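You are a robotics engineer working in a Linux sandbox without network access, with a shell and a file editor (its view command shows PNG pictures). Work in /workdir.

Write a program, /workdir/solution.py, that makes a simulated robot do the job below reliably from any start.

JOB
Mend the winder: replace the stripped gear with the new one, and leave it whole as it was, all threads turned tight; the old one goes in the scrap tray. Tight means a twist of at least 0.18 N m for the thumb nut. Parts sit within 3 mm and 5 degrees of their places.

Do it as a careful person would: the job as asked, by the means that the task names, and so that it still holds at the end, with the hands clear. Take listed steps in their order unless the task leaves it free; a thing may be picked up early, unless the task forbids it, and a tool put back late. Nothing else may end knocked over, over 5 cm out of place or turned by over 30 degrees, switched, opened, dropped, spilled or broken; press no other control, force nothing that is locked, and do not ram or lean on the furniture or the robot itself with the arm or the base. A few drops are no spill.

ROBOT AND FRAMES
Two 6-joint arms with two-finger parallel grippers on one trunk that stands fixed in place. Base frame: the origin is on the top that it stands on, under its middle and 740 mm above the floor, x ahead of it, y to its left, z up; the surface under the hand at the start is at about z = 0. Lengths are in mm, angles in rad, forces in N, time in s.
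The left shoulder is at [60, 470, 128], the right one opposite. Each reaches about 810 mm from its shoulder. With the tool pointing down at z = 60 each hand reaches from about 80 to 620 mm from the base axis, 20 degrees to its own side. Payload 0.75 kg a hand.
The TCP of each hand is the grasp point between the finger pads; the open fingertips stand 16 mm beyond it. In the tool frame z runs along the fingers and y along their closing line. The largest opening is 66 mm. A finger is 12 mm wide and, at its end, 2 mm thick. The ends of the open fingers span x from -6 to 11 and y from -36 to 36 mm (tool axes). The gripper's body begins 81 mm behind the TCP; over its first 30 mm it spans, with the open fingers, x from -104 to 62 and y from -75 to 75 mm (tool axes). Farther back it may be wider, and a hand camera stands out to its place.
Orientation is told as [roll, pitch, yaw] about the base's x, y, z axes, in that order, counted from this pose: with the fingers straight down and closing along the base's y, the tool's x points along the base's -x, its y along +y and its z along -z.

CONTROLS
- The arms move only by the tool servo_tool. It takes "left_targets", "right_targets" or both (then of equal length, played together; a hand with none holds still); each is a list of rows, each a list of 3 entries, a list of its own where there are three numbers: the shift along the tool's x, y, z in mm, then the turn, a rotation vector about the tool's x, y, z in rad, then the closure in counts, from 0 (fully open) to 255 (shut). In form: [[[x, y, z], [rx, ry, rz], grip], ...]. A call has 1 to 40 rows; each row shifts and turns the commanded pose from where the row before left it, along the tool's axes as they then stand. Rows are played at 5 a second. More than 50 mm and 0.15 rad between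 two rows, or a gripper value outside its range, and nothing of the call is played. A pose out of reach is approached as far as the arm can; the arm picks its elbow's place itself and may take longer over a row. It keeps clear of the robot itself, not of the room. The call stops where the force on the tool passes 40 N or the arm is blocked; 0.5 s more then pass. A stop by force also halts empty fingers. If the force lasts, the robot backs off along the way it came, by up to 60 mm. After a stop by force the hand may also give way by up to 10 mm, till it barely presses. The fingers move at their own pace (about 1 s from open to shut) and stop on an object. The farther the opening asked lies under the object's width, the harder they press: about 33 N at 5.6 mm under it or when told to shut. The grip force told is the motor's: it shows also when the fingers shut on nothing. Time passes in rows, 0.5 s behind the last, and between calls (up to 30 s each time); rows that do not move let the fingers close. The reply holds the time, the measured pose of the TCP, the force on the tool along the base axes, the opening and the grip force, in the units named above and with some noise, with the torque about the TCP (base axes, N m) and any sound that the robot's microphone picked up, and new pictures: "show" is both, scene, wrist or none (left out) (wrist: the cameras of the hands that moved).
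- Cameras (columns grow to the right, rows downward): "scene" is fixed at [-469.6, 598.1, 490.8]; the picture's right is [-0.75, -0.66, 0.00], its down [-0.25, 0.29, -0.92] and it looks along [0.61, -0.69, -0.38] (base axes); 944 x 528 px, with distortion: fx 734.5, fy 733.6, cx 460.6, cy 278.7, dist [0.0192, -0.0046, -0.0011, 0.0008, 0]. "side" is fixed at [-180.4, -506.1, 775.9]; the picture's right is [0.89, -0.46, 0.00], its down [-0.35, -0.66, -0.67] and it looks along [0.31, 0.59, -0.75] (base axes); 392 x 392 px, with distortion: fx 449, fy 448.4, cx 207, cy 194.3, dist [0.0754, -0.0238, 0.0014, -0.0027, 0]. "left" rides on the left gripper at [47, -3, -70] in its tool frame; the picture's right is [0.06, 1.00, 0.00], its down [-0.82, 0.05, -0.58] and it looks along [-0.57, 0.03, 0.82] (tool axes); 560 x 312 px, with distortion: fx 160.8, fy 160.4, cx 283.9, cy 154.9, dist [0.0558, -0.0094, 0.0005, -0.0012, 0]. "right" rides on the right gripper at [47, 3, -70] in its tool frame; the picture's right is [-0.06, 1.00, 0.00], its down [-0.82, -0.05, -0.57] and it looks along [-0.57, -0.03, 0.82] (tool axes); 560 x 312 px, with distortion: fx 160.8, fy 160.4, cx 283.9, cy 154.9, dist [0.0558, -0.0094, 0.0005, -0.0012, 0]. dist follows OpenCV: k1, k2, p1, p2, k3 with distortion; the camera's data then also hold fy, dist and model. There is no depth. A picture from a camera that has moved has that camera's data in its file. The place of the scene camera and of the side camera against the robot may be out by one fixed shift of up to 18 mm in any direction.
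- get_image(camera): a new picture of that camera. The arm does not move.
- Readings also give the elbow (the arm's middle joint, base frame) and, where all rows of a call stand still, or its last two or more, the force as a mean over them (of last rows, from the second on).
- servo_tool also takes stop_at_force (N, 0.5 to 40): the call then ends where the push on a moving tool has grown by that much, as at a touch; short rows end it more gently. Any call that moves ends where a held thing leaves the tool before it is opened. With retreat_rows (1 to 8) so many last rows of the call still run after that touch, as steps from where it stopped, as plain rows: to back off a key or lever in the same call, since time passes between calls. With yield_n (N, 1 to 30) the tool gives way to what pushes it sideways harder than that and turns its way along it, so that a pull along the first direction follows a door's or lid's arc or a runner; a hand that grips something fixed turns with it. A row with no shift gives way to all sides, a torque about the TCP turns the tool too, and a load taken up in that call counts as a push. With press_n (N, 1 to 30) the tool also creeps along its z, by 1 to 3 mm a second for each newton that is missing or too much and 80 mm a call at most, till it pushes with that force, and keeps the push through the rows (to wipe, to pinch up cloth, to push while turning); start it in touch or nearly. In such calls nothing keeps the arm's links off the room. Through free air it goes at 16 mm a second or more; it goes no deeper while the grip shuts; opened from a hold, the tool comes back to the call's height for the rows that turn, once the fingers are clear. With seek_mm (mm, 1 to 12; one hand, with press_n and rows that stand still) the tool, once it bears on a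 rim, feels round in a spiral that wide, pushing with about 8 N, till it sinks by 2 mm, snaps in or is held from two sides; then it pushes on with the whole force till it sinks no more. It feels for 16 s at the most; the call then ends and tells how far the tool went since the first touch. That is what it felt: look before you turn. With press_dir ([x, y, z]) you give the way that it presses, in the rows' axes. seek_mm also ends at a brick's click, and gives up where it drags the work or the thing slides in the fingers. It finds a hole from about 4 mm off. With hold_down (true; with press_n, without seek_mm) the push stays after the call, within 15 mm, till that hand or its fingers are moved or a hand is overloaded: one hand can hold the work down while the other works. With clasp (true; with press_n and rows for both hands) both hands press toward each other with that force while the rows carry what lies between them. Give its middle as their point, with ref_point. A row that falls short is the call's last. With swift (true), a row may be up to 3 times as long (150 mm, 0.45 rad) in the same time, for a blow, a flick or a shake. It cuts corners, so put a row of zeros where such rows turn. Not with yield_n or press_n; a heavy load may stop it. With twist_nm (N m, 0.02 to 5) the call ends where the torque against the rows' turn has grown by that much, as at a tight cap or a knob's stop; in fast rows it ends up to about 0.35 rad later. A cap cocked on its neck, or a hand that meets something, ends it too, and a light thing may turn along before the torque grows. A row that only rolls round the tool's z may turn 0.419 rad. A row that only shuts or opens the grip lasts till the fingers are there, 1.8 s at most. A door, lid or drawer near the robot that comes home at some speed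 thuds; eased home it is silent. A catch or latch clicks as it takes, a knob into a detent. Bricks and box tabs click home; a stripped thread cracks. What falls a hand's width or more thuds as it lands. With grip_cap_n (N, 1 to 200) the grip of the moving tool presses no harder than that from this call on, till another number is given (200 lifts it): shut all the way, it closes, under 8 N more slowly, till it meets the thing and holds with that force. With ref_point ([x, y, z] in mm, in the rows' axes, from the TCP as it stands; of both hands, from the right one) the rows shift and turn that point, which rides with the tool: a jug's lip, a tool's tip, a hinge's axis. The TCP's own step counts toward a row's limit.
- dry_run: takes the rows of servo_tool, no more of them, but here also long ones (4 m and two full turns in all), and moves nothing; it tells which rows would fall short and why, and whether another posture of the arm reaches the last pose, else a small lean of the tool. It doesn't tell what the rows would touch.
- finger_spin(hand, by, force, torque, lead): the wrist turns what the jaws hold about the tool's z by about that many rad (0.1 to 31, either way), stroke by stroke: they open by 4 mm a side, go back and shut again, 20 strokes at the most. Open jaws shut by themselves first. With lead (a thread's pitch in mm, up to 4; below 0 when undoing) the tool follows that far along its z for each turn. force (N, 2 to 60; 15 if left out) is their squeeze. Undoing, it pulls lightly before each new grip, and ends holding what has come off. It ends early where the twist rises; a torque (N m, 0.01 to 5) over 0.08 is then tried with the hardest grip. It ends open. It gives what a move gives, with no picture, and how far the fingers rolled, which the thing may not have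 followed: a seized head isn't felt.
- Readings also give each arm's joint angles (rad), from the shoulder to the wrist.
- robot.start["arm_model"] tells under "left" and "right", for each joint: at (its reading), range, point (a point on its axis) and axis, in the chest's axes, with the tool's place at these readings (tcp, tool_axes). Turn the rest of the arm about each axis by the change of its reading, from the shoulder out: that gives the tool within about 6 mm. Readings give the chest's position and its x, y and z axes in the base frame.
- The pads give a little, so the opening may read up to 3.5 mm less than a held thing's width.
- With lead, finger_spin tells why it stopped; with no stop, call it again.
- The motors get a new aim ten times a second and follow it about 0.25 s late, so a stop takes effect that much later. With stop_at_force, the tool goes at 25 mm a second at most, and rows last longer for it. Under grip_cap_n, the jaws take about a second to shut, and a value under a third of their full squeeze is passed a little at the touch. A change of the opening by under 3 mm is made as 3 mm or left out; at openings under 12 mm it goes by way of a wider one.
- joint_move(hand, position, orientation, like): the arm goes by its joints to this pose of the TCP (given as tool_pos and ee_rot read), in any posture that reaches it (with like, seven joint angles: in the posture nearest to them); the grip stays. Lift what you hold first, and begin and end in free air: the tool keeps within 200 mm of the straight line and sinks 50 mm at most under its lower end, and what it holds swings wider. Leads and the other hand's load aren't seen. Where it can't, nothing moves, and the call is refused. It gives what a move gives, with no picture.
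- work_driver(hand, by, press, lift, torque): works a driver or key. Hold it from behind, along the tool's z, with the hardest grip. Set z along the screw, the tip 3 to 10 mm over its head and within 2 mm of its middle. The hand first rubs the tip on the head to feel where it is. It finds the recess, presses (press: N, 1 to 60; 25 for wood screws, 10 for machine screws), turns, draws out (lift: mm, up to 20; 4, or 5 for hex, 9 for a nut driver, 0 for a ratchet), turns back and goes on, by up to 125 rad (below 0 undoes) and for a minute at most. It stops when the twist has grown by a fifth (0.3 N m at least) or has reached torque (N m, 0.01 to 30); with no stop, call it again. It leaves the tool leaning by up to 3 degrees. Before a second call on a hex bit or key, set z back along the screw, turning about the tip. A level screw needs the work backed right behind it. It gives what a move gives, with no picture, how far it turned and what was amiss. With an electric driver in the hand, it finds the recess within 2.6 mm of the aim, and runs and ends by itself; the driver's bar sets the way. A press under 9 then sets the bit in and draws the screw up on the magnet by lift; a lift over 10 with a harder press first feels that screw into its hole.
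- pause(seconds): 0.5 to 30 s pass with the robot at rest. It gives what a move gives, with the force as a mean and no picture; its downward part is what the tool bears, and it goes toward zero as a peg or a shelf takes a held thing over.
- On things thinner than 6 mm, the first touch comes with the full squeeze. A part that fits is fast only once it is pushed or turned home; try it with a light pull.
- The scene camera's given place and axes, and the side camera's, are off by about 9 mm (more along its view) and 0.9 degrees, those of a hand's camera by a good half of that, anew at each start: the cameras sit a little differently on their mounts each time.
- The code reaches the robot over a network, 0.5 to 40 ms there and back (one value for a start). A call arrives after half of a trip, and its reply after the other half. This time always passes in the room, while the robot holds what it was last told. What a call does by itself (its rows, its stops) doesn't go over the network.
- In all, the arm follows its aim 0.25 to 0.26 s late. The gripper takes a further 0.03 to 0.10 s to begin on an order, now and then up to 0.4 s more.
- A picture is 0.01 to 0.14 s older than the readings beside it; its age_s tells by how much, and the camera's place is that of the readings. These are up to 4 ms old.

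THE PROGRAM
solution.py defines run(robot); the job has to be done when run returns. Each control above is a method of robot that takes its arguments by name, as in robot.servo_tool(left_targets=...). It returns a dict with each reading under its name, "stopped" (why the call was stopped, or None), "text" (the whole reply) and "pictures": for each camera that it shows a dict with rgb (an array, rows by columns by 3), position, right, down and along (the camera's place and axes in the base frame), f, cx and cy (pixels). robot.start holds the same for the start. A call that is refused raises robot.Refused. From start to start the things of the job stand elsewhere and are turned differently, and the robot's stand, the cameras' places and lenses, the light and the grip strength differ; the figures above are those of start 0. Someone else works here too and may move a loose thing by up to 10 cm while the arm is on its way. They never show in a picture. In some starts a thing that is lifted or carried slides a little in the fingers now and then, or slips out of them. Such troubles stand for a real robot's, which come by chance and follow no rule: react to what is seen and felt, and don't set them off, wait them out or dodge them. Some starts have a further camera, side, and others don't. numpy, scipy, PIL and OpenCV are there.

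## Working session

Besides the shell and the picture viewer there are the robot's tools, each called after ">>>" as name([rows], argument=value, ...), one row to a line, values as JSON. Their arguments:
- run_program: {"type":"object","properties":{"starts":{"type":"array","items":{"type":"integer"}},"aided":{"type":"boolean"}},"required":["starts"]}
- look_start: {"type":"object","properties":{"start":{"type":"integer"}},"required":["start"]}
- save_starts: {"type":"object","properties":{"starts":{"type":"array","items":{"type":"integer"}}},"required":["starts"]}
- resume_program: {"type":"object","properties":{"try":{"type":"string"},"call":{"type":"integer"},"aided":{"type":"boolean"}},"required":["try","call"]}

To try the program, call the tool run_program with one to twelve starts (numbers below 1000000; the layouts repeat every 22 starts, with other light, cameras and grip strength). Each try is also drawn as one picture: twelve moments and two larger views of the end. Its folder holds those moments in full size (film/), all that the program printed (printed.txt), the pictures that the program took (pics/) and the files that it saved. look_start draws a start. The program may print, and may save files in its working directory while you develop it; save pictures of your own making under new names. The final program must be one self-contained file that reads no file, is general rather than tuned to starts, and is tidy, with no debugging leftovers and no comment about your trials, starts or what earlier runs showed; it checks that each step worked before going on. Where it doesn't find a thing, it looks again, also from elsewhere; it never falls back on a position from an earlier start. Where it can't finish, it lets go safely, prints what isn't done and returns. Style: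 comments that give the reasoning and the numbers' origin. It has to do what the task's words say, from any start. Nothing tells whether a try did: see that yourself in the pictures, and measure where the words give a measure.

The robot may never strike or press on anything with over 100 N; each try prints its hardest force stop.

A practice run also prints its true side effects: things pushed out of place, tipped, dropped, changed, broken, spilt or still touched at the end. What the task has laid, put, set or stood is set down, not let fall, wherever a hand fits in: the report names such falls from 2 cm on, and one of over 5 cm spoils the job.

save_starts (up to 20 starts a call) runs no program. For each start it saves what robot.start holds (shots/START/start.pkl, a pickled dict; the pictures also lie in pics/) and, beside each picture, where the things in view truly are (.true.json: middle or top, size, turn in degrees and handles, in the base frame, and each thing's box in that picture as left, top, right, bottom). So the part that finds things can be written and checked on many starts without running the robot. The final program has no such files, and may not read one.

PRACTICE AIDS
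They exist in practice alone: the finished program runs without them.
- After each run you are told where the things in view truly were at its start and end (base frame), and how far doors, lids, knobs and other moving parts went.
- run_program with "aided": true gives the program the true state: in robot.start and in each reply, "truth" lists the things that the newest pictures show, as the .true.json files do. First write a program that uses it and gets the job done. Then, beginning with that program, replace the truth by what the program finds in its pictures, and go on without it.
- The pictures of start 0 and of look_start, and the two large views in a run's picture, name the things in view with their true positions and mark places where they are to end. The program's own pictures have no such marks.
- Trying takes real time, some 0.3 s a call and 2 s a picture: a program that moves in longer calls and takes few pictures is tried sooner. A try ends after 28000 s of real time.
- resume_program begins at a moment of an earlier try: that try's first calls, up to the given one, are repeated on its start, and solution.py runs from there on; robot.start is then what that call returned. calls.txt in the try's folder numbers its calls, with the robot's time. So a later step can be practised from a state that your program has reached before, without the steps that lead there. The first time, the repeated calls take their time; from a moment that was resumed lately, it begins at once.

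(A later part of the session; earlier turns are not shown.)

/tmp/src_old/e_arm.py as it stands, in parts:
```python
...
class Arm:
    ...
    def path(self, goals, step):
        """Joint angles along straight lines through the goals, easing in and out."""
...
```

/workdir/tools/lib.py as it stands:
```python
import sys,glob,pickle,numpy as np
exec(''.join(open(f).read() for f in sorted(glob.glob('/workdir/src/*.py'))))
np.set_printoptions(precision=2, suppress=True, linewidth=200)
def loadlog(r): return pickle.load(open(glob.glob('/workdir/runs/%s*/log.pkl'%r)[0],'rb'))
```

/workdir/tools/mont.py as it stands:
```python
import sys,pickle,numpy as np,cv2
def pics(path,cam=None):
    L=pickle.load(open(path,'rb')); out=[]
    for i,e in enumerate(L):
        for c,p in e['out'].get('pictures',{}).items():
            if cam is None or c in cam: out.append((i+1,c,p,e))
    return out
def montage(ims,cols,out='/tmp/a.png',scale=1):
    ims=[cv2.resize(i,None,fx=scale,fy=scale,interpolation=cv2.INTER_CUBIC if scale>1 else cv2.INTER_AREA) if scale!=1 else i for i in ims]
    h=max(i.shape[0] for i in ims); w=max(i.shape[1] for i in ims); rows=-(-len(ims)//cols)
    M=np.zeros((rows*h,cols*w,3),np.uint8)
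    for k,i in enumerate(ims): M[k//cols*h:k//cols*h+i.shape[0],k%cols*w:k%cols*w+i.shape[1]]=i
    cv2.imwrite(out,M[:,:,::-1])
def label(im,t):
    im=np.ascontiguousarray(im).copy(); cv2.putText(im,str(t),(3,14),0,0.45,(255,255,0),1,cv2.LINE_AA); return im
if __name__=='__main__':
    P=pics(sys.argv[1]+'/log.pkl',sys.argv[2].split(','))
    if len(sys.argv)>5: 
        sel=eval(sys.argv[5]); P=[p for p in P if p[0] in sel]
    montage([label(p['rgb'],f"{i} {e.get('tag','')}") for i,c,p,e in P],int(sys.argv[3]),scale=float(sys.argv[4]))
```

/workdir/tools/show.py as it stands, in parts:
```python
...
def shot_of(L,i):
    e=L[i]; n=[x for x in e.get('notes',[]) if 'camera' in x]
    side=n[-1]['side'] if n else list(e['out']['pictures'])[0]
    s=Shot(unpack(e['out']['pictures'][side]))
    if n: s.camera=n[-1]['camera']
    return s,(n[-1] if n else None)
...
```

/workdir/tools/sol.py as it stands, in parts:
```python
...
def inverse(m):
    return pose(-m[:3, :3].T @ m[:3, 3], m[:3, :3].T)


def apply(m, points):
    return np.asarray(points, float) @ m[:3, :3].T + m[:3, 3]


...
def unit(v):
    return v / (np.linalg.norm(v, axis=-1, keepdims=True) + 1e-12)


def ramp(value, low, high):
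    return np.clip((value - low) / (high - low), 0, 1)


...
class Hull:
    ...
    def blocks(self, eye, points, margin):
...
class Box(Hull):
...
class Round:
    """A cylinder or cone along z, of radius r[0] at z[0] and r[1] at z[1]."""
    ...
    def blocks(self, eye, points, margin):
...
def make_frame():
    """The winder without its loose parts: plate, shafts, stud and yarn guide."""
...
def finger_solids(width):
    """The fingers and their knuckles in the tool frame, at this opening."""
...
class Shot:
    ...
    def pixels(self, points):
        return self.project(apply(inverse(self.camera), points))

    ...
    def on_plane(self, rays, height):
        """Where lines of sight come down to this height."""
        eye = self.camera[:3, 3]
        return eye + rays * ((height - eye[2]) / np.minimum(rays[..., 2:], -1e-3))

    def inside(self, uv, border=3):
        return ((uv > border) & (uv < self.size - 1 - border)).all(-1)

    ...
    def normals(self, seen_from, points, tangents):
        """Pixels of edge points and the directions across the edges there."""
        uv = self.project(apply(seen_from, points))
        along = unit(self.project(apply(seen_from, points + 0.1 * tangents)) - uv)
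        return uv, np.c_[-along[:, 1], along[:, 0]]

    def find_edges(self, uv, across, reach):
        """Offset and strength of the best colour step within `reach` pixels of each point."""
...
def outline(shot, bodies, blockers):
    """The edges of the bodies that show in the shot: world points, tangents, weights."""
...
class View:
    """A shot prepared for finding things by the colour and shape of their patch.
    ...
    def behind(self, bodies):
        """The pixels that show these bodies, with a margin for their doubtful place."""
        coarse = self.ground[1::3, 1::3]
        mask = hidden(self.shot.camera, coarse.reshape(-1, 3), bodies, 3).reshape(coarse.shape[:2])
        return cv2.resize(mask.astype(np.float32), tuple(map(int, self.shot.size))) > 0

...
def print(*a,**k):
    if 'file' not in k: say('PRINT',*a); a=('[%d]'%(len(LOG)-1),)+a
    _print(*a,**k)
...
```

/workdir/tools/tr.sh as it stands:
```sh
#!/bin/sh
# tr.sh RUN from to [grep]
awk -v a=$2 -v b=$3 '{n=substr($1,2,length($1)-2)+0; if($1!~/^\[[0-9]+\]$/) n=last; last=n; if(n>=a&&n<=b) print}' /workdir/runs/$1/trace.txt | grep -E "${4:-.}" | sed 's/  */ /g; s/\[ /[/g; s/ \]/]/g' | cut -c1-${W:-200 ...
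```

View /tmp/a.png

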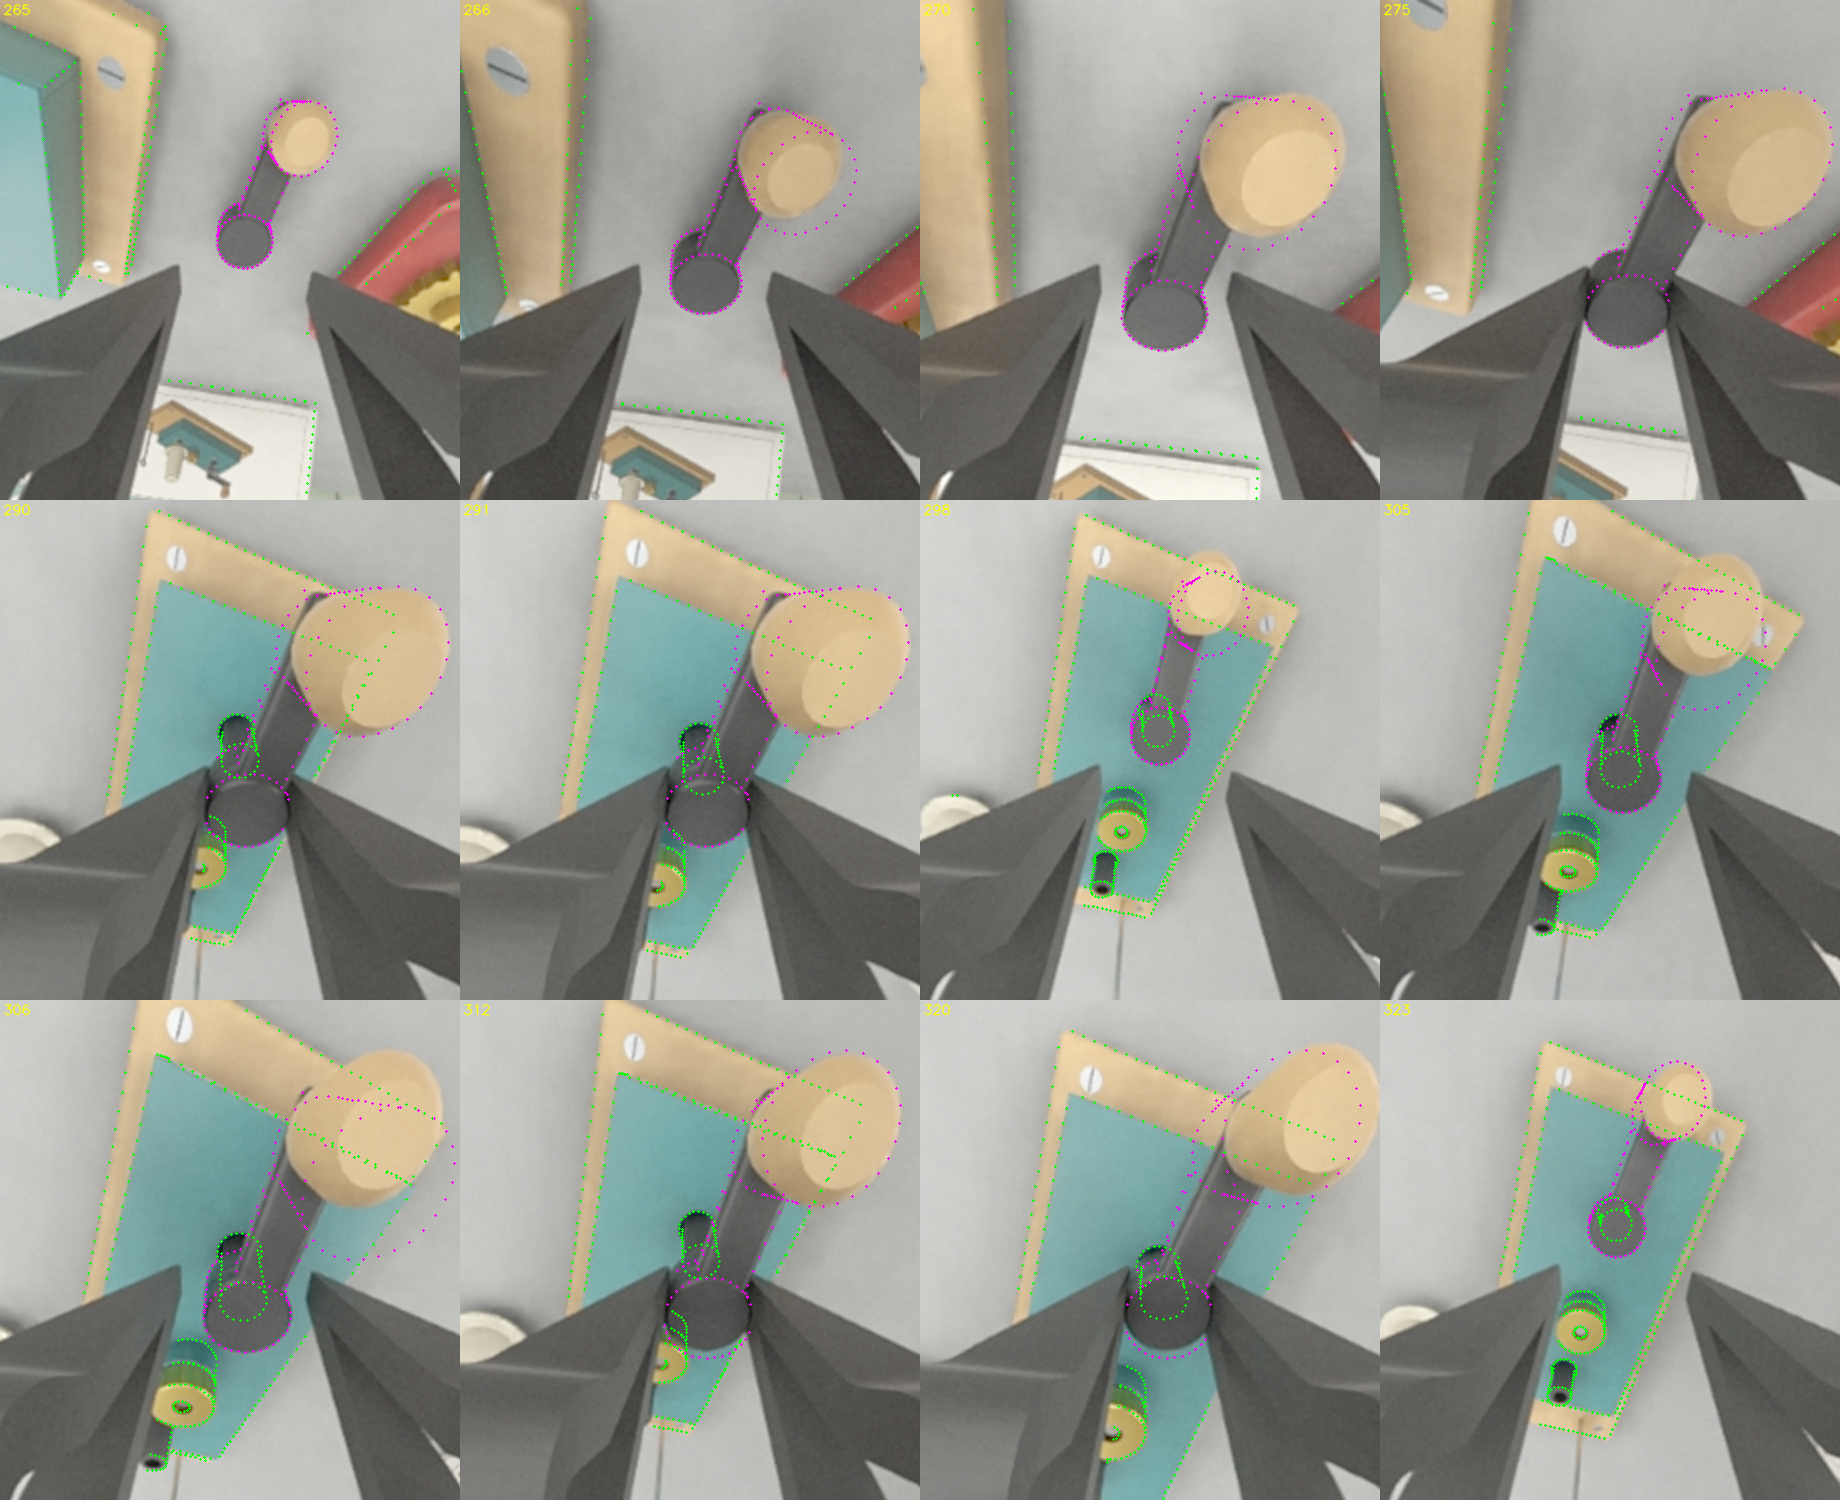

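```bash
cd /workdir && tools/tr.sh 018_start5 40 53 | grep -v "^\S* move" | head -30; cd tools; python3 - <<'E'
from show import *
ims=[]
for run in('018_start5','018_start10'):
  L=loadlog(run); best=[]
  for i,e in enumerate(L):
    n=[x for x in e.get('notes',[]) if 'camera' in x]
    if not n or 'crank' not in n[-1]['marks'] or i>60: continue
    s,n=shot_of(L,i); c=np.array([0,103,96.]); d=c-s.camera[:3,3]; u=s.pixels(c)
    if s.inside(u,25): best.append((np.linalg.norm(d),i,u,s,np.degrees(np.arccos(-d[2]/np.linalg.norm(d)))))
  best.sort(key=lambda b:b[0])
  for d,i,u,s,a in best[:8]:
    k=d/18; M=np.array([[k,0,200-k*u[0]],[0,k,200-k*u[1]]]); ims.append(label(cv2.warpAffine((255*(s.image/255)**.7).astype(np.uint8),M,(400,400),flags=cv2.INTER_CUBIC),f'{i} d{d:.0f} a{a:.0f}'))
montage(ims,4)
E
```

```text
[40] fix l True 0.85/315 hand [-99.8 -71.8 119.5] yaw -0.00 moved [0.3 -0. 0.2] 0.1deg
[40] find yarn cone [('0.96', [-103.0, -71.0, 0.0], 0), ('0.33', [479.0, -182.0, 0.0], 0)]
[40] track yarn cone True 0.74/183 [-103.3 -70.7 0.2] yaw -0.1 tilt 0.3 | TRUE [-103. -70. 41.] yaw 0 tilt 0 z [0.0, 81.0]
[40] ===== taking the crank off t=97
[41] fix l True 0.82/314 hand [2.1 62.3 142.5] yaw 1.30 moved [0.4 -0. -0.3] 0.2deg
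[42] fix l True 0.78/272 hand [0.1 63. 103.5] yaw 1.31 moved [0.2 0.4 -0.2] 0.0deg
[42] settle 0.8 hand [0.1 63. 103.5] yaw 1.31 w 39.8 F [1. -0.7 7.2] Tz 0.01
[43] fix l True 0.73/265 hand [0.8 61.9 84.7] yaw 1.31 moved [-0.5 0. -0.1] 0.1deg
[43] settle 0.4 hand [0.8 61.9 84.7] yaw 1.31 w 39.8 F [2.6 -1.1 6.2] Tz 0.01
[44] fingers 0 gf 32.5 hand [0.2 62.9 83.2] yaw 1.31 w 22.0 F [1.9 -2.4 7.8] Tz 0.04
[45] > heard: pop
[45] fix l True 0.86/158 hand [1.8 61.7 113.7] yaw 1.31 moved [0.2 0.4 -0.1] 0.0deg
[45] grasp crank 0.20 in hand [1.8 0. 19.9] lean [0.5 0.2] w 22.0 load [1.5 59.8 93.7] yaw 0.3 tilt 0.6 | TRUE [1. 80. 118.] yaw 0 tilt 0 z [94.0, 142.0]
[45] spot cover [-136.9 70.3 0.] yaw -0.0 tilt 0.0
[45] spot crank [1.4 172.6 3.5] yaw 90.0 tilt 16.0
[47] fix l True 0.86/95 hand [-5.2 172. 38.9] yaw 2.89 moved [0.2 -0.2 -0.7] 0.2deg
[47] grasp crank 0.62 in hand [1.3 -0.1 20.] lean [0.3 0.5] w 21.8 load [1.7 171.6 20.] yaw 92.7 tilt 16.3 | TRUE [-25. 171. 38.] yaw 93 tilt 17 z [6.0, 71.0]
[52] fingers 39.8 gf 0.0 hand [-5.2 173. 19.9] yaw 2.84 w 39.8 F [-0.4 -1.2 -7.4] Tz -0.11
[53] fix l True 0.95/196 hand [-20.7 174. 76.3] yaw 2.83 moved [0.1 0.6 -0.3] 0.1deg
[53] find crank [('0.81', [0.0, 173.0, 4.0], 16), ('0.81', [0.0, 174.0, 4.0], 16), ('0.81', [0.0, 174.0, 4.0], 16)]
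[53] track crank True 0.73/136 [0.8 173.3 1.4] yaw 90.9 tilt 16.8 | TRUE [-26. 173. 20.] yaw 91 tilt 17 z [-13.0, 52.0]
[53] ===== taking the thumb nut off t=130
```

View /tmp/a.png

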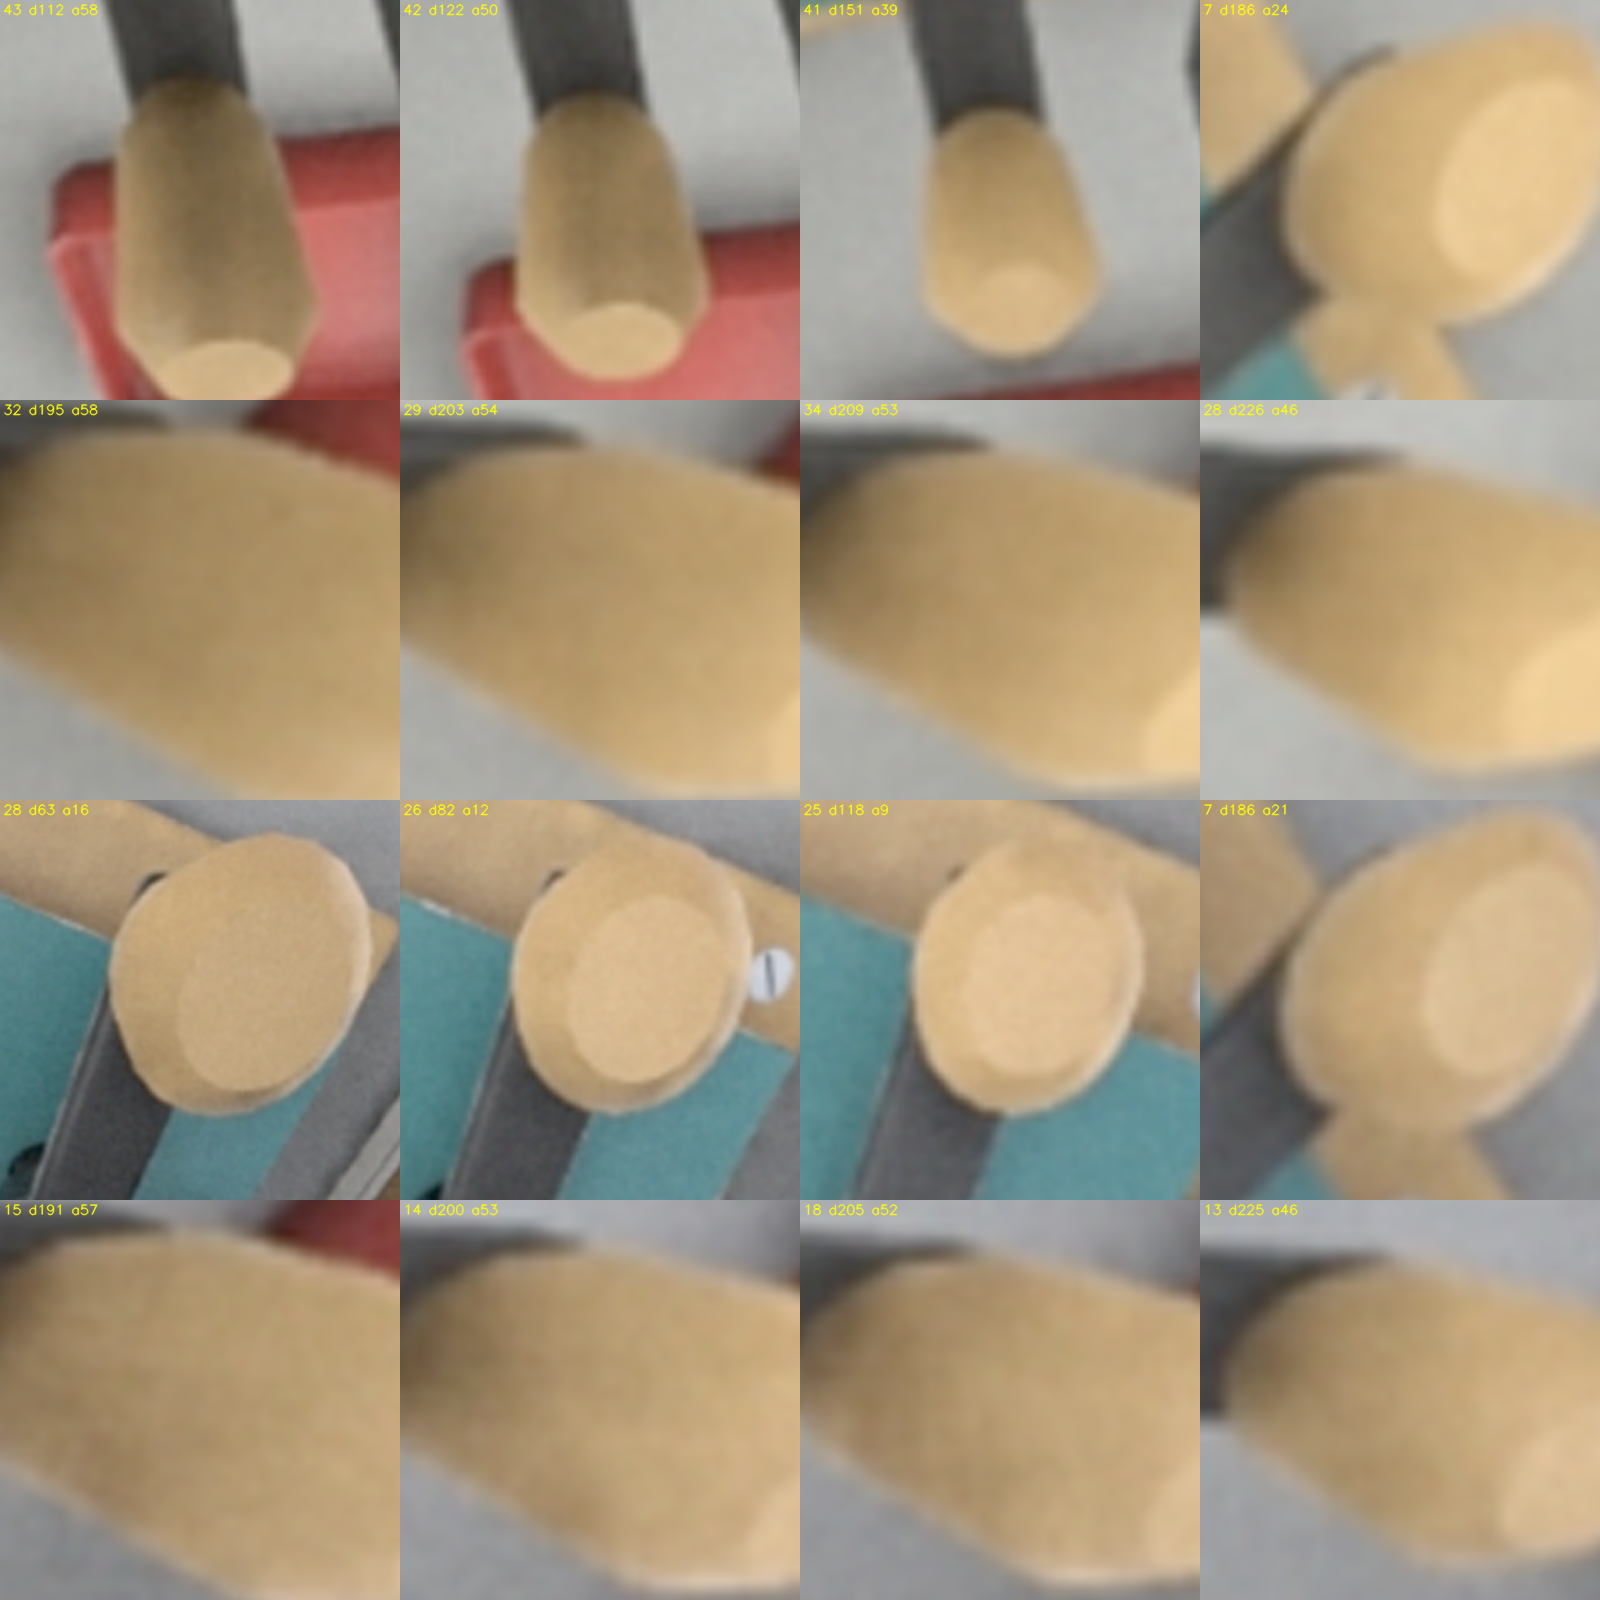

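```bash
cd /workdir/tools; cat > fitm.py <<'E'
from show import *
def views(name,runs,upto,dmax):
    V=[]
    for run in runs:
        L=loadlog(run)
        for i,e in enumerate(L[:upto]):
            n=[x for x in e.get('notes',[]) if 'camera' in x]
            if not n or name not in n[-1]['marks']: continue
            s,n=shot_of(L,i); P=n['poses'][name]
            if np.linalg.norm(apply(P,(0,20,20))-s.camera[:3,3])<dmax and s.inside(s.pixels(apply(P,(0,20,20))),10): V.append((s,P,[(finger_solids(n['width']),n['hand'])]))
    return V
def resid(solids,V,reach):
    out=[]
    for s,P,bl in V:
        p,t,w=outline(s,[(solids,P)],bl)
        if len(p)<3: continue
        uv,ac=s.normals(inverse(s.camera),p,t); o,st=s.find_edges(uv,ac,reach); out.append((o,st,w))
    return [np.concatenate(x) for x in zip(*out)]
def fit(make,x,V,free=None):
    x=np.array(x,float)
    def sc(x,sig):
        o,st,w=resid(make(x),V,4 if sig>1 else 2); return (w*np.clip((st-4)/20,0,1)*np.exp(-.5*(o/sig)**2)).sum()/w.sum()
    for sig,step in((2,1),(1.2,.5),(.7,.3),(.6,.15)):
        b=sc(x,sig)
        for it in range(4):
            ch=False
            for k in range(len(x)):
                for d in(step,-step):
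                    y=x.copy(); y[k]+=d; v=sc(y,sig)
                    if v>b: b,x,ch=v,y,True; break
            if not ch: break
        print(sig,round(b,3),x,flush=True)
    return x
if __name__=='__main__':
    V=views('crank',['018_start5','018_start10','018_start0','018_start13'],60,160); print(len(V))
    def make(x):
        y,r0,r1,r2,r3,z1,z2,z3,hr,hz,aw,a0,a1,ae=x
        return [Round(hr,(0,hz)),Box((-aw,aw),(0,ae),(a0,a1)),Round((r0,r1),(a1,z1),at=(0,y),rims=(True,False)),Round((r1,r2),(z1,z2),at=(0,y)),Round((r2,r3),(z2,z3),at=(0,y),rims=(False,True))]
    fit(make,[42,6,8,9,6,21,42,47.5,11.9,19.3,7,11,16.2,50],V)
E
time python3 fitm.py
```

```text
16
2 0.753 [43.   7.   8.   8.   7.  24.  42.  47.5 11.9 19.3  7.  14.  17.2 49. ]
1.2 0.688 [43.5  6.5  8.5  8.   7.  24.5 42.  47.5 11.9 18.8  7.  14.  17.2 49. ]
0.7 0.628 [43.5  6.5  8.2  8.3  7.3 24.5 41.7 47.5 11.9 19.1  6.7 14.3 18.1 49. ]
0.6 0.612 [43.65  6.5   8.05  8.3   7.3  23.9  41.55 47.5  11.75 19.25  6.7  14.6  18.25 49.  ]
real	0m11.770s
user	0m11.904s
sys	0m0.064s
```

```bash
cd /workdir; tools/tr.sh 018_start10 262 410 | grep -vE "fix l True|find|settle|fingers" | cut -c1-170 | awk 'NR<=22 || /PRINT|>|press|=====|TRUE/' | cut -c1-170 | head -120
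```

```text
[263] move 1 miss [1. -1.7 6.6] hand [2.4 52.8 98.1] yaw -1.31 w 22.4 F [2.2 -8.4 21.] Tz -0.01 load [0.8 57.8 76.5]
[264] > the left tool went since the first touch: [-1.1, 3.9, -10.4]
[264] > stopped in row 3 (left hand): it sank and bears again, or is held from two sides; the commanded pose is now the measured one
[265] move 1 miss [0. -0.1 3.9] hand [1.5 54.4 87.4] yaw -1.33 w 22.4 F [-7.4 14. 5.7] Tz -0.02 load [0.1 59.9 65.9]
[266] grasp crank 0.25 in hand [0.4 -0.2 21.8] lean [13.5 0.5] w 22.4 load [0.2 60. 66.6] yaw -1.9 tilt 0.6 | TRUE [3. 80. 89.] yaw -6 tilt 1 z [65.0, 113.0]
[267] roll 0.03 True hand [1.5 54.3 87.6] yaw -1.30 w 22.4 F [-7.2 13.8 5.3] Tz -0.07 load [0.1 60. 66.6]
[270] move 1 miss [-5.4 -1.6 -1.5] hand [0.8 40.3 139.9] yaw -1.39 w 39.5 F [-2.5 5.3 -6.] Tz 0.05
[270] track crank True 0.68/108 [-0.1 60.4 66.1] yaw -4.2 tilt 1.6 | TRUE [2. 83. 87.] yaw -5 tilt 6 z [60.0, 114.0]
[271] PRINT While fitting the crank: the crank does not sit right.
[273] move 1 miss [3.1 1.5 -4.6] hand [3.7 41.4 174.2] yaw -1.43 w 52.4 F [0.2 -2. -7.8] Tz -0.03
[276] move 1 miss [-0.2 3.2 -6.9] hand [0.1 67.5 134.7] yaw 1.21 w 39.5 F [1.8 -1.2 3.6] Tz -0.03
[276] track crank True 0.59/143 [0.1 60.2 63.2] yaw -4.7 tilt 1.0 | TRUE [2. 83. 87.] yaw -5 tilt 6 z [60.0, 114.0]
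[277] move 1 miss [-1.9 -0.6 -2.8] hand [-1.4 62.1 98.9] yaw 1.22 w 39.5 F [0.8 -0.6 5.9] Tz -0.05
[277] track crank True 0.49/142 [0.1 60.4 62.7] yaw -4.8 tilt 1.0 | TRUE [2. 83. 87.] yaw -5 tilt 6 z [60.0, 114.0]
[282] move 1 miss [4.3 1.4 1.] hand [4.8 63.9 84.2] yaw 1.23 w 39.5 F [0.4 -1.6 6.1] Tz 0.09
[282] track crank True 0.49/134 [-0.2 60.3 62.5] yaw -4.7 tilt 0.9 | TRUE [2. 83. 87.] yaw -5 tilt 6 z [60.0, 114.0]
[287] move 1 miss [2.7 0.5 -0.4] hand [2.9 62.4 111.9] yaw 1.22 w 22.0 F [0.7 -1. -8.2] Tz 0.05 load [2.5 60.8 91.6]
[287] grasp crank 0.30 in hand [-0.2 -0.1 19.2] lean [-3.5 0.5] w 22.0 load [2.5 62.2 92.7] yaw -4.9 tilt 4.0 | TRUE [4. 83. 117.] yaw -6 tilt 6 z [90.0, 143.0]
[288] move 1 miss [0.1 -1.1 -0.2] hand [-0.2 57.5 112.9] yaw 1.31 w 22.0 F [-5.7 9.8 -2.3] Tz 0.00 load [0.2 58.9 93.8]
[288] grasp crank 0.61 in hand [0.6 -0. 18.3] lean [-4.3 0.8] w 22.0 load [0.2 58. 94.6] yaw -0.2 tilt 0.9 | TRUE [1. 78. 119.] yaw -1 tilt 2 z [94.0, 144.0]
[289] move 1 miss [3.6 1.4 0.8] hand [3.6 60.5 99.1] yaw 1.32 w 22.0 F [-0.4 -0.7 5.2] Tz -0.02 load [3.6 61.4 80.8]
[289] grasp crank 0.63 in hand [0.5 -0.1 18.3] lean [-4.3 1.] w 22.0 load [3.9 61.3 80.7] yaw 0.6 tilt 0.3 | TRUE [4. 81. 106.] yaw 0 tilt 1 z [81.0, 130.0]
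[296] > the left tool went since the first touch: [-1.6, 2.0, -10.4]
[296] > stopped in row 3 (left hand): it sank and bears again, or is held from two sides; the commanded pose is now the measured one
[298] grasp crank 0.26 in hand [0.4 0. 18.5] lean [-5.2 1.2] w 21.3 load [1.1 60.4 65.2] yaw 0.9 tilt 1.6 | TRUE [0. 79. 93.] yaw 3 tilt 5 z [67.0, 120.0]
[302] track crank True 0.47/136 [-0.5 60.2 65.5] yaw 0.3 tilt 1.2 | TRUE [-6. 82. 87.] yaw 13 tilt 6 z [60.0, 114.0]
[307] press hand [2.9 63. 100.9] yaw 1.22 w 0.0 F [1.6 -2.3 16.7] Tz 0.02
[308] press hand [3.5 62.7 100.8] yaw 1.22 w 0.0 F [0.2 -0.4 20.1] Tz -0.07
[309] press hand [4. 62.4 100.2] yaw 1.22 w 0.0 F [0.3 -0.1 22.] Tz -0.08
[310] press hand [4.1 62.4 100.] yaw 1.22 w 0.0 F [0.6 -1. 29.1] Tz -0.07
[311] press hand [4.1 62.4 100.] yaw 1.22 w 0.0 F [1. 0.7 32.6] Tz -0.08
[312] press hand [4.1 62.4 99.9] yaw 1.22 w 0.0 F [-0.2 1.8 39.1] Tz -0.08
[314] track crank True 0.58/142 [-0.2 60.3 63.7] yaw -0.8 tilt 0.8 | TRUE [0. 83. 87.] yaw -1 tilt 6 z [60.0, 114.0]
[314] PRINT While fitting the crank: the crank has not snapped home.
[322] press hand [3.6 63.1 101.] yaw 1.21 w 0.0 F [0.1 0.2 19.1] Tz -0.05
[323] press hand [3.7 62.8 100.4] yaw 1.21 w 0.0 F [-0.3 0.8 22.9] Tz 0.00
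[324] press hand [4.1 62.5 100.] yaw 1.21 w 0.0 F [1.7 -0.8 28.4] Tz -0.04
[325] press hand [4.1 62.5 99.9] yaw 1.21 w 0.0 F [1.6 -1.1 33.1] Tz -0.05
[326] press hand [4.1 62.5 99.8] yaw 1.21 w 0.0 F [1. 1. 38.4] Tz -0.04
[328] track crank True 0.52/135 [-0. 60.3 64.6] yaw -5.2 tilt 0.6 | TRUE [3. 83. 87.] yaw -8 tilt 6 z [60.0, 114.0]
[328] PRINT While fitting the crank: the crank has not snapped home.
[333] track crank True 0.64/143 [-0. 60.4 63.2] yaw -7.3 tilt 0.8 | TRUE [3. 83. 87.] yaw -8 tilt 6 z [60.0, 114.0]
[334] track crank True 0.50/135 [-0.1 60.4 63.] yaw -7.5 tilt 1.0 | TRUE [3. 83. 87.] yaw -8 tilt 6 z [60.0, 114.0]
[336] track crank True 0.49/139 [0. 60.3 62.2] yaw -8.0 tilt 1.2 | TRUE [3. 83. 87.] yaw -8 tilt 6 z [60.0, 114.0]
[340] grasp crank 0.32 in hand [2.7 0.1 17.8] lean [-11.1 -0.1] w 21.7 load [1.1 61.3 94.1] yaw -6.6 tilt 10.9 | TRUE [4. 84. 117.] yaw -5 tilt 5 z [90.0, 144.0]
[341] grasp crank 0.25 in hand [1.9 0.1 17.] lean [-0.3 0.2] w 21.7 load [0.9 60.9 94.5] yaw 2.7 tilt 10.8 | TRUE [0. 79. 120.] yaw 1 tilt 6 z [93.0, 147.0]
[342] grasp crank 0.25 in hand [2. -0. 16.4] lean [2. 0.1] w 21.7 load [3.1 61.2 80.] yaw -0.1 tilt 2.4 | TRUE [4. 83. 102.] yaw -2 tilt 5 z [75.0, 128.0]
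[348] grasp crank 0.30 in hand [2.2 0. 16.1] lean [1.2 0.] w 21.7 load [0. 59.6 66.2] yaw 0.3 tilt 1.0 | TRUE [1. 83. 87.] yaw -1 tilt 8 z [59.0, 115.0]
[351] track crank True 0.62/143 [-0.3 60.4 63.8] yaw 3.3 tilt 1.1 | TRUE [-2. 83. 87.] yaw 4 tilt 6 z [61.0, 114.0]
[352] PRINT While fitting the crank: the crank does not sit right.
[357] track crank True 0.60/130 [-0.2 60.1 64.5] yaw 3.8 tilt 0.8 | TRUE [-2. 83. 87.] yaw 4 tilt 6 z [61.0, 114.0]
[358] track crank True 0.55/129 [-0.3 60.1 64.4] yaw 3.6 tilt 1.1 | TRUE [-2. 83. 87.] yaw 4 tilt 6 z [61.0, 114.0]
[359] track crank True 0.50/126 [-0.3 60.1 64.6] yaw 3.5 tilt 0.5 | TRUE [-2. 83. 87.] yaw 4 tilt 6 z [61.0, 114.0]
[363] grasp crank 0.26 in hand [0.4 0.1 19.1] lean [10.4 -0.6] w 22.0 load [0.6 59.5 92.9] yaw 3.1 tilt 10.6 | TRUE [-2. 84. 115.] yaw 5 tilt 7 z [87.0, 142.0]
[364] grasp crank 0.69 in hand [0.3 0.3 18.9] lean [10.6 -1.1] w 22.0 load [0.4 60.2 94.2] yaw -0.4 tilt 0.3 | TRUE [1. 81. 120.] yaw 1 tilt 4 z [94.0, 146.0]
[365] grasp crank 0.73 in hand [0.3 0.4 18.8] lean [10.5 -1.4] w 22.0 load [1.1 60.4 79.6] yaw 0.4 tilt 0.4 | TRUE [1. 81. 105.] yaw 2 tilt 5 z [79.0, 132.0]
[369] grasp crank 0.74 in hand [0.2 0.4 18.8] lean [10.7 -1.4] w 22.0 load [0.9 58.8 64.8] yaw -0.0 tilt 0.4 | TRUE [1. 80. 90.] yaw 1 tilt 4 z [64.0, 116.0]
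[372] track crank True 0.61/115 [-0.4 60.4 65.2] yaw -0.3 tilt 1.2 | TRUE [0. 83. 87.] yaw -1 tilt 6 z [60.0, 114.0]
[378] press hand [1.8 54.5 101.3] yaw -1.30 w 0.0 F [4. -5.6 17.7] Tz 0.05
[379] press hand [2.1 54. 101.1] yaw -1.31 w 0.0 F [2.3 -3.2 21.2] Tz 0.02
[380] press hand [2.2 54.1 101.] yaw -1.31 w 0.0 F [3.2 -3.4 24.5] Tz 0.02
[381] > heard: snap
[381] press hand [2.1 54.4 100.5] yaw -1.31 w 0.0 F [0.1 -0.1 26.9] Tz -0.05
[383] track crank True 0.87/128 [-0.2 59.9 64.5] yaw -1.5 tilt 2.7 | TRUE [0. 81. 88.] yaw -1 tilt 0 z [64.0, 111.0]
[383] ===== fitting the yarn cone t=708
[384] track yarn cone True 0.86/182 [-113.5 -83.9 0.2] yaw 0.1 tilt 0.3 | TRUE [-114. -83. 41.] yaw 0 tilt 0 z [0.0, 81.0]
[385] track yarn cone True 0.79/174 [-113.7 -83.5 0.4] yaw 0.1 tilt 0.2 | TRUE [-114. -83. 41.] yaw 0 tilt 0 z [0.0, 81.0]
[386] track yarn cone True 0.80/167 [-113.6 -83.5 0.1] yaw 0.1 tilt 0.3 | TRUE [-114. -83. 41.] yaw 0 tilt 0 z [0.0, 81.0]
[389] grasp yarn cone 0.80 in hand [1.4 -0. 70.6] lean [0.2 0.] w 30.4 load [-113.4 -83.9 13.5] yaw 0.2 tilt 0.1 | TRUE [-114. -84. 54.] yaw 0 tilt 0 z [13.0, 95.0]
[390] grasp yarn cone 0.82 in hand [1.5 -0. 70.5] lean [0.1 0.1] w 30.4 load [-1.1 -44.6 84.3] yaw 0.3 tilt 0.8 | TRUE [-1. -45. 125.] yaw 0 tilt 1 z [84.0, 166.0]
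[391] grasp yarn cone 0.81 in hand [1.5 -0. 70.5] lean [0.1 0.] w 30.4 load [0.6 -44.8 72.7] yaw -0.2 tilt 0.3 | TRUE [0. -45. 113.] yaw -1 tilt 0 z [72.0, 153.0]
[395] grasp yarn cone 0.80 in hand [1.6 -0. 70.5] lean [0.1 0.1] w 30.4 load [0.5 -45.9 59.4] yaw 0.1 tilt 0.2 | TRUE [0. -46. 100.] yaw 0 tilt 0 z [59.0, 140.0]
[398] track yarn cone True 0.82/182 [0.3 -45.4 60.3] yaw 0.1 tilt 0.0 | TRUE [0. -46. 100.] yaw 0 tilt 0 z [59.0, 140.0]
[405] press hand [2.8 -49. 156.5] yaw -1.04 w 0.0 F [4. -5.7 14.9] Tz -0.05
[406] press hand [3.4 -49.9 156.4] yaw -1.04 w 0.0 F [4.5 -10.2 18.5] Tz -0.01
[407] > heard: snap
[407] press hand [3.2 -49.4 155.9] yaw -1.04 w 0.0 F [2.3 -7.7 21.1] Tz 0.00
[409] track yarn cone True 0.78/182 [0. -44.9 58.4] yaw 0.1 tilt 0.2 | TRUE [0. -45. 99.] yaw 0 tilt 0 z [58.0, 139.0]
[409] ===== taking the hands away t=744
[410] PRINT The winder is mended.
```

```bash
cd /workdir/tools; cat > /tmp/f2.py <<'E'
import sys; sys.path.insert(0,'/workdir/tools')
from fitm import *
V=views('crank',['018_start5','018_start10','018_start0','018_start13'],60,160)
def make(x):
    y,r0,r1,r2,r3,z1,z2,z3,hr,hz,aw,a0,a1,ae=x
    return [Round(hr,(0,hz)),Box((-aw,aw),(0,ae),(a0,a1)),Round((r0,r1),(a1,z1),at=(0,y),rims=(True,False)),Round((r1,r2),(z1,z2),at=(0,y)),Round((r2,r3),(z2,z3),at=(0,y),rims=(False,True))]
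def wood(s):
    l=np.log(s.image+8); g=np.median(l.reshape(-1,3),0); l=l-g
    return ramp(l[...,0]-l[...,2],.15,.4)*(1-ramp(l[...,0]-l[...,1],.4,.6))
W=[]
for s,P,bl in V:
    rays=s.rays(); c=apply(P,(0,43,32))-s.camera[:3,3]; d=np.linalg.norm(c)
    v=View.__new__(View); v.shot=s; v.ground=s.on_plane(rays,0)
    win=(rays@unit(c)>np.cos(24/d))&~v.behind(make_frame().solids[:1] and [(make_frame().solids[:1],np.eye(4))]+bl)
    if win.sum()>500: W.append((apply(inverse(P),s.camera[:3,3]),apply(inverse(P),s.camera[:3,3]+2000*rays[win]),wood(s)[win]))
print(len(W))
def sc(x):
    so=make(np.r_[x,11.8,19.2,6.9,12,17.5,49])[2:]; t=0
    for e,ends,w in W:
        m=np.any([q.blocks(e,ends,0) for q in so],0); t+=np.abs(m-w).sum()/len(w)
    return t/len(W)
from scipy.optimize import minimize
r=minimize(sc,[43,6,8,9.3,6,22,42,47.5],method='Powell',options=dict(xtol=.05,ftol=1e-3)); print(r.x,r.fun)
x=np.r_[r.x,11.8,19.2,6.9,12,17.5,49]; ims=[]
for s,P,bl in V[:12]:
    u=s.pixels(apply(P,(0,22,22))); d=np.linalg.norm(apply(P,(0,22,22))-s.camera[:3,3]); k=d/30; M=np.array([[k,0,225-k*u[0]],[0,k,225-k*u[1]]])
    im=cv2.warpAffine((255*(s.image/255)**.5).astype(np.uint8),M,(450,450),flags=cv2.INTER_CUBIC)
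    p,t,w=outline(s,[(make(x),P)],bl)
    for q,ww in zip(s.pixels(p)@M[:,:2].T+M[:,2],w): cv2.circle(im,(int(q[0]),int(q[1])),1,(255,0,255) if ww==1 else (0,0,255),-1)
    ims.append(im)
montage(ims,4)
E
python3 /tmp/f2.py
```

```text
12
[45.35  5.34  8.38  9.24  6.18 25.26 42.34 47.38] 0.009320628
```

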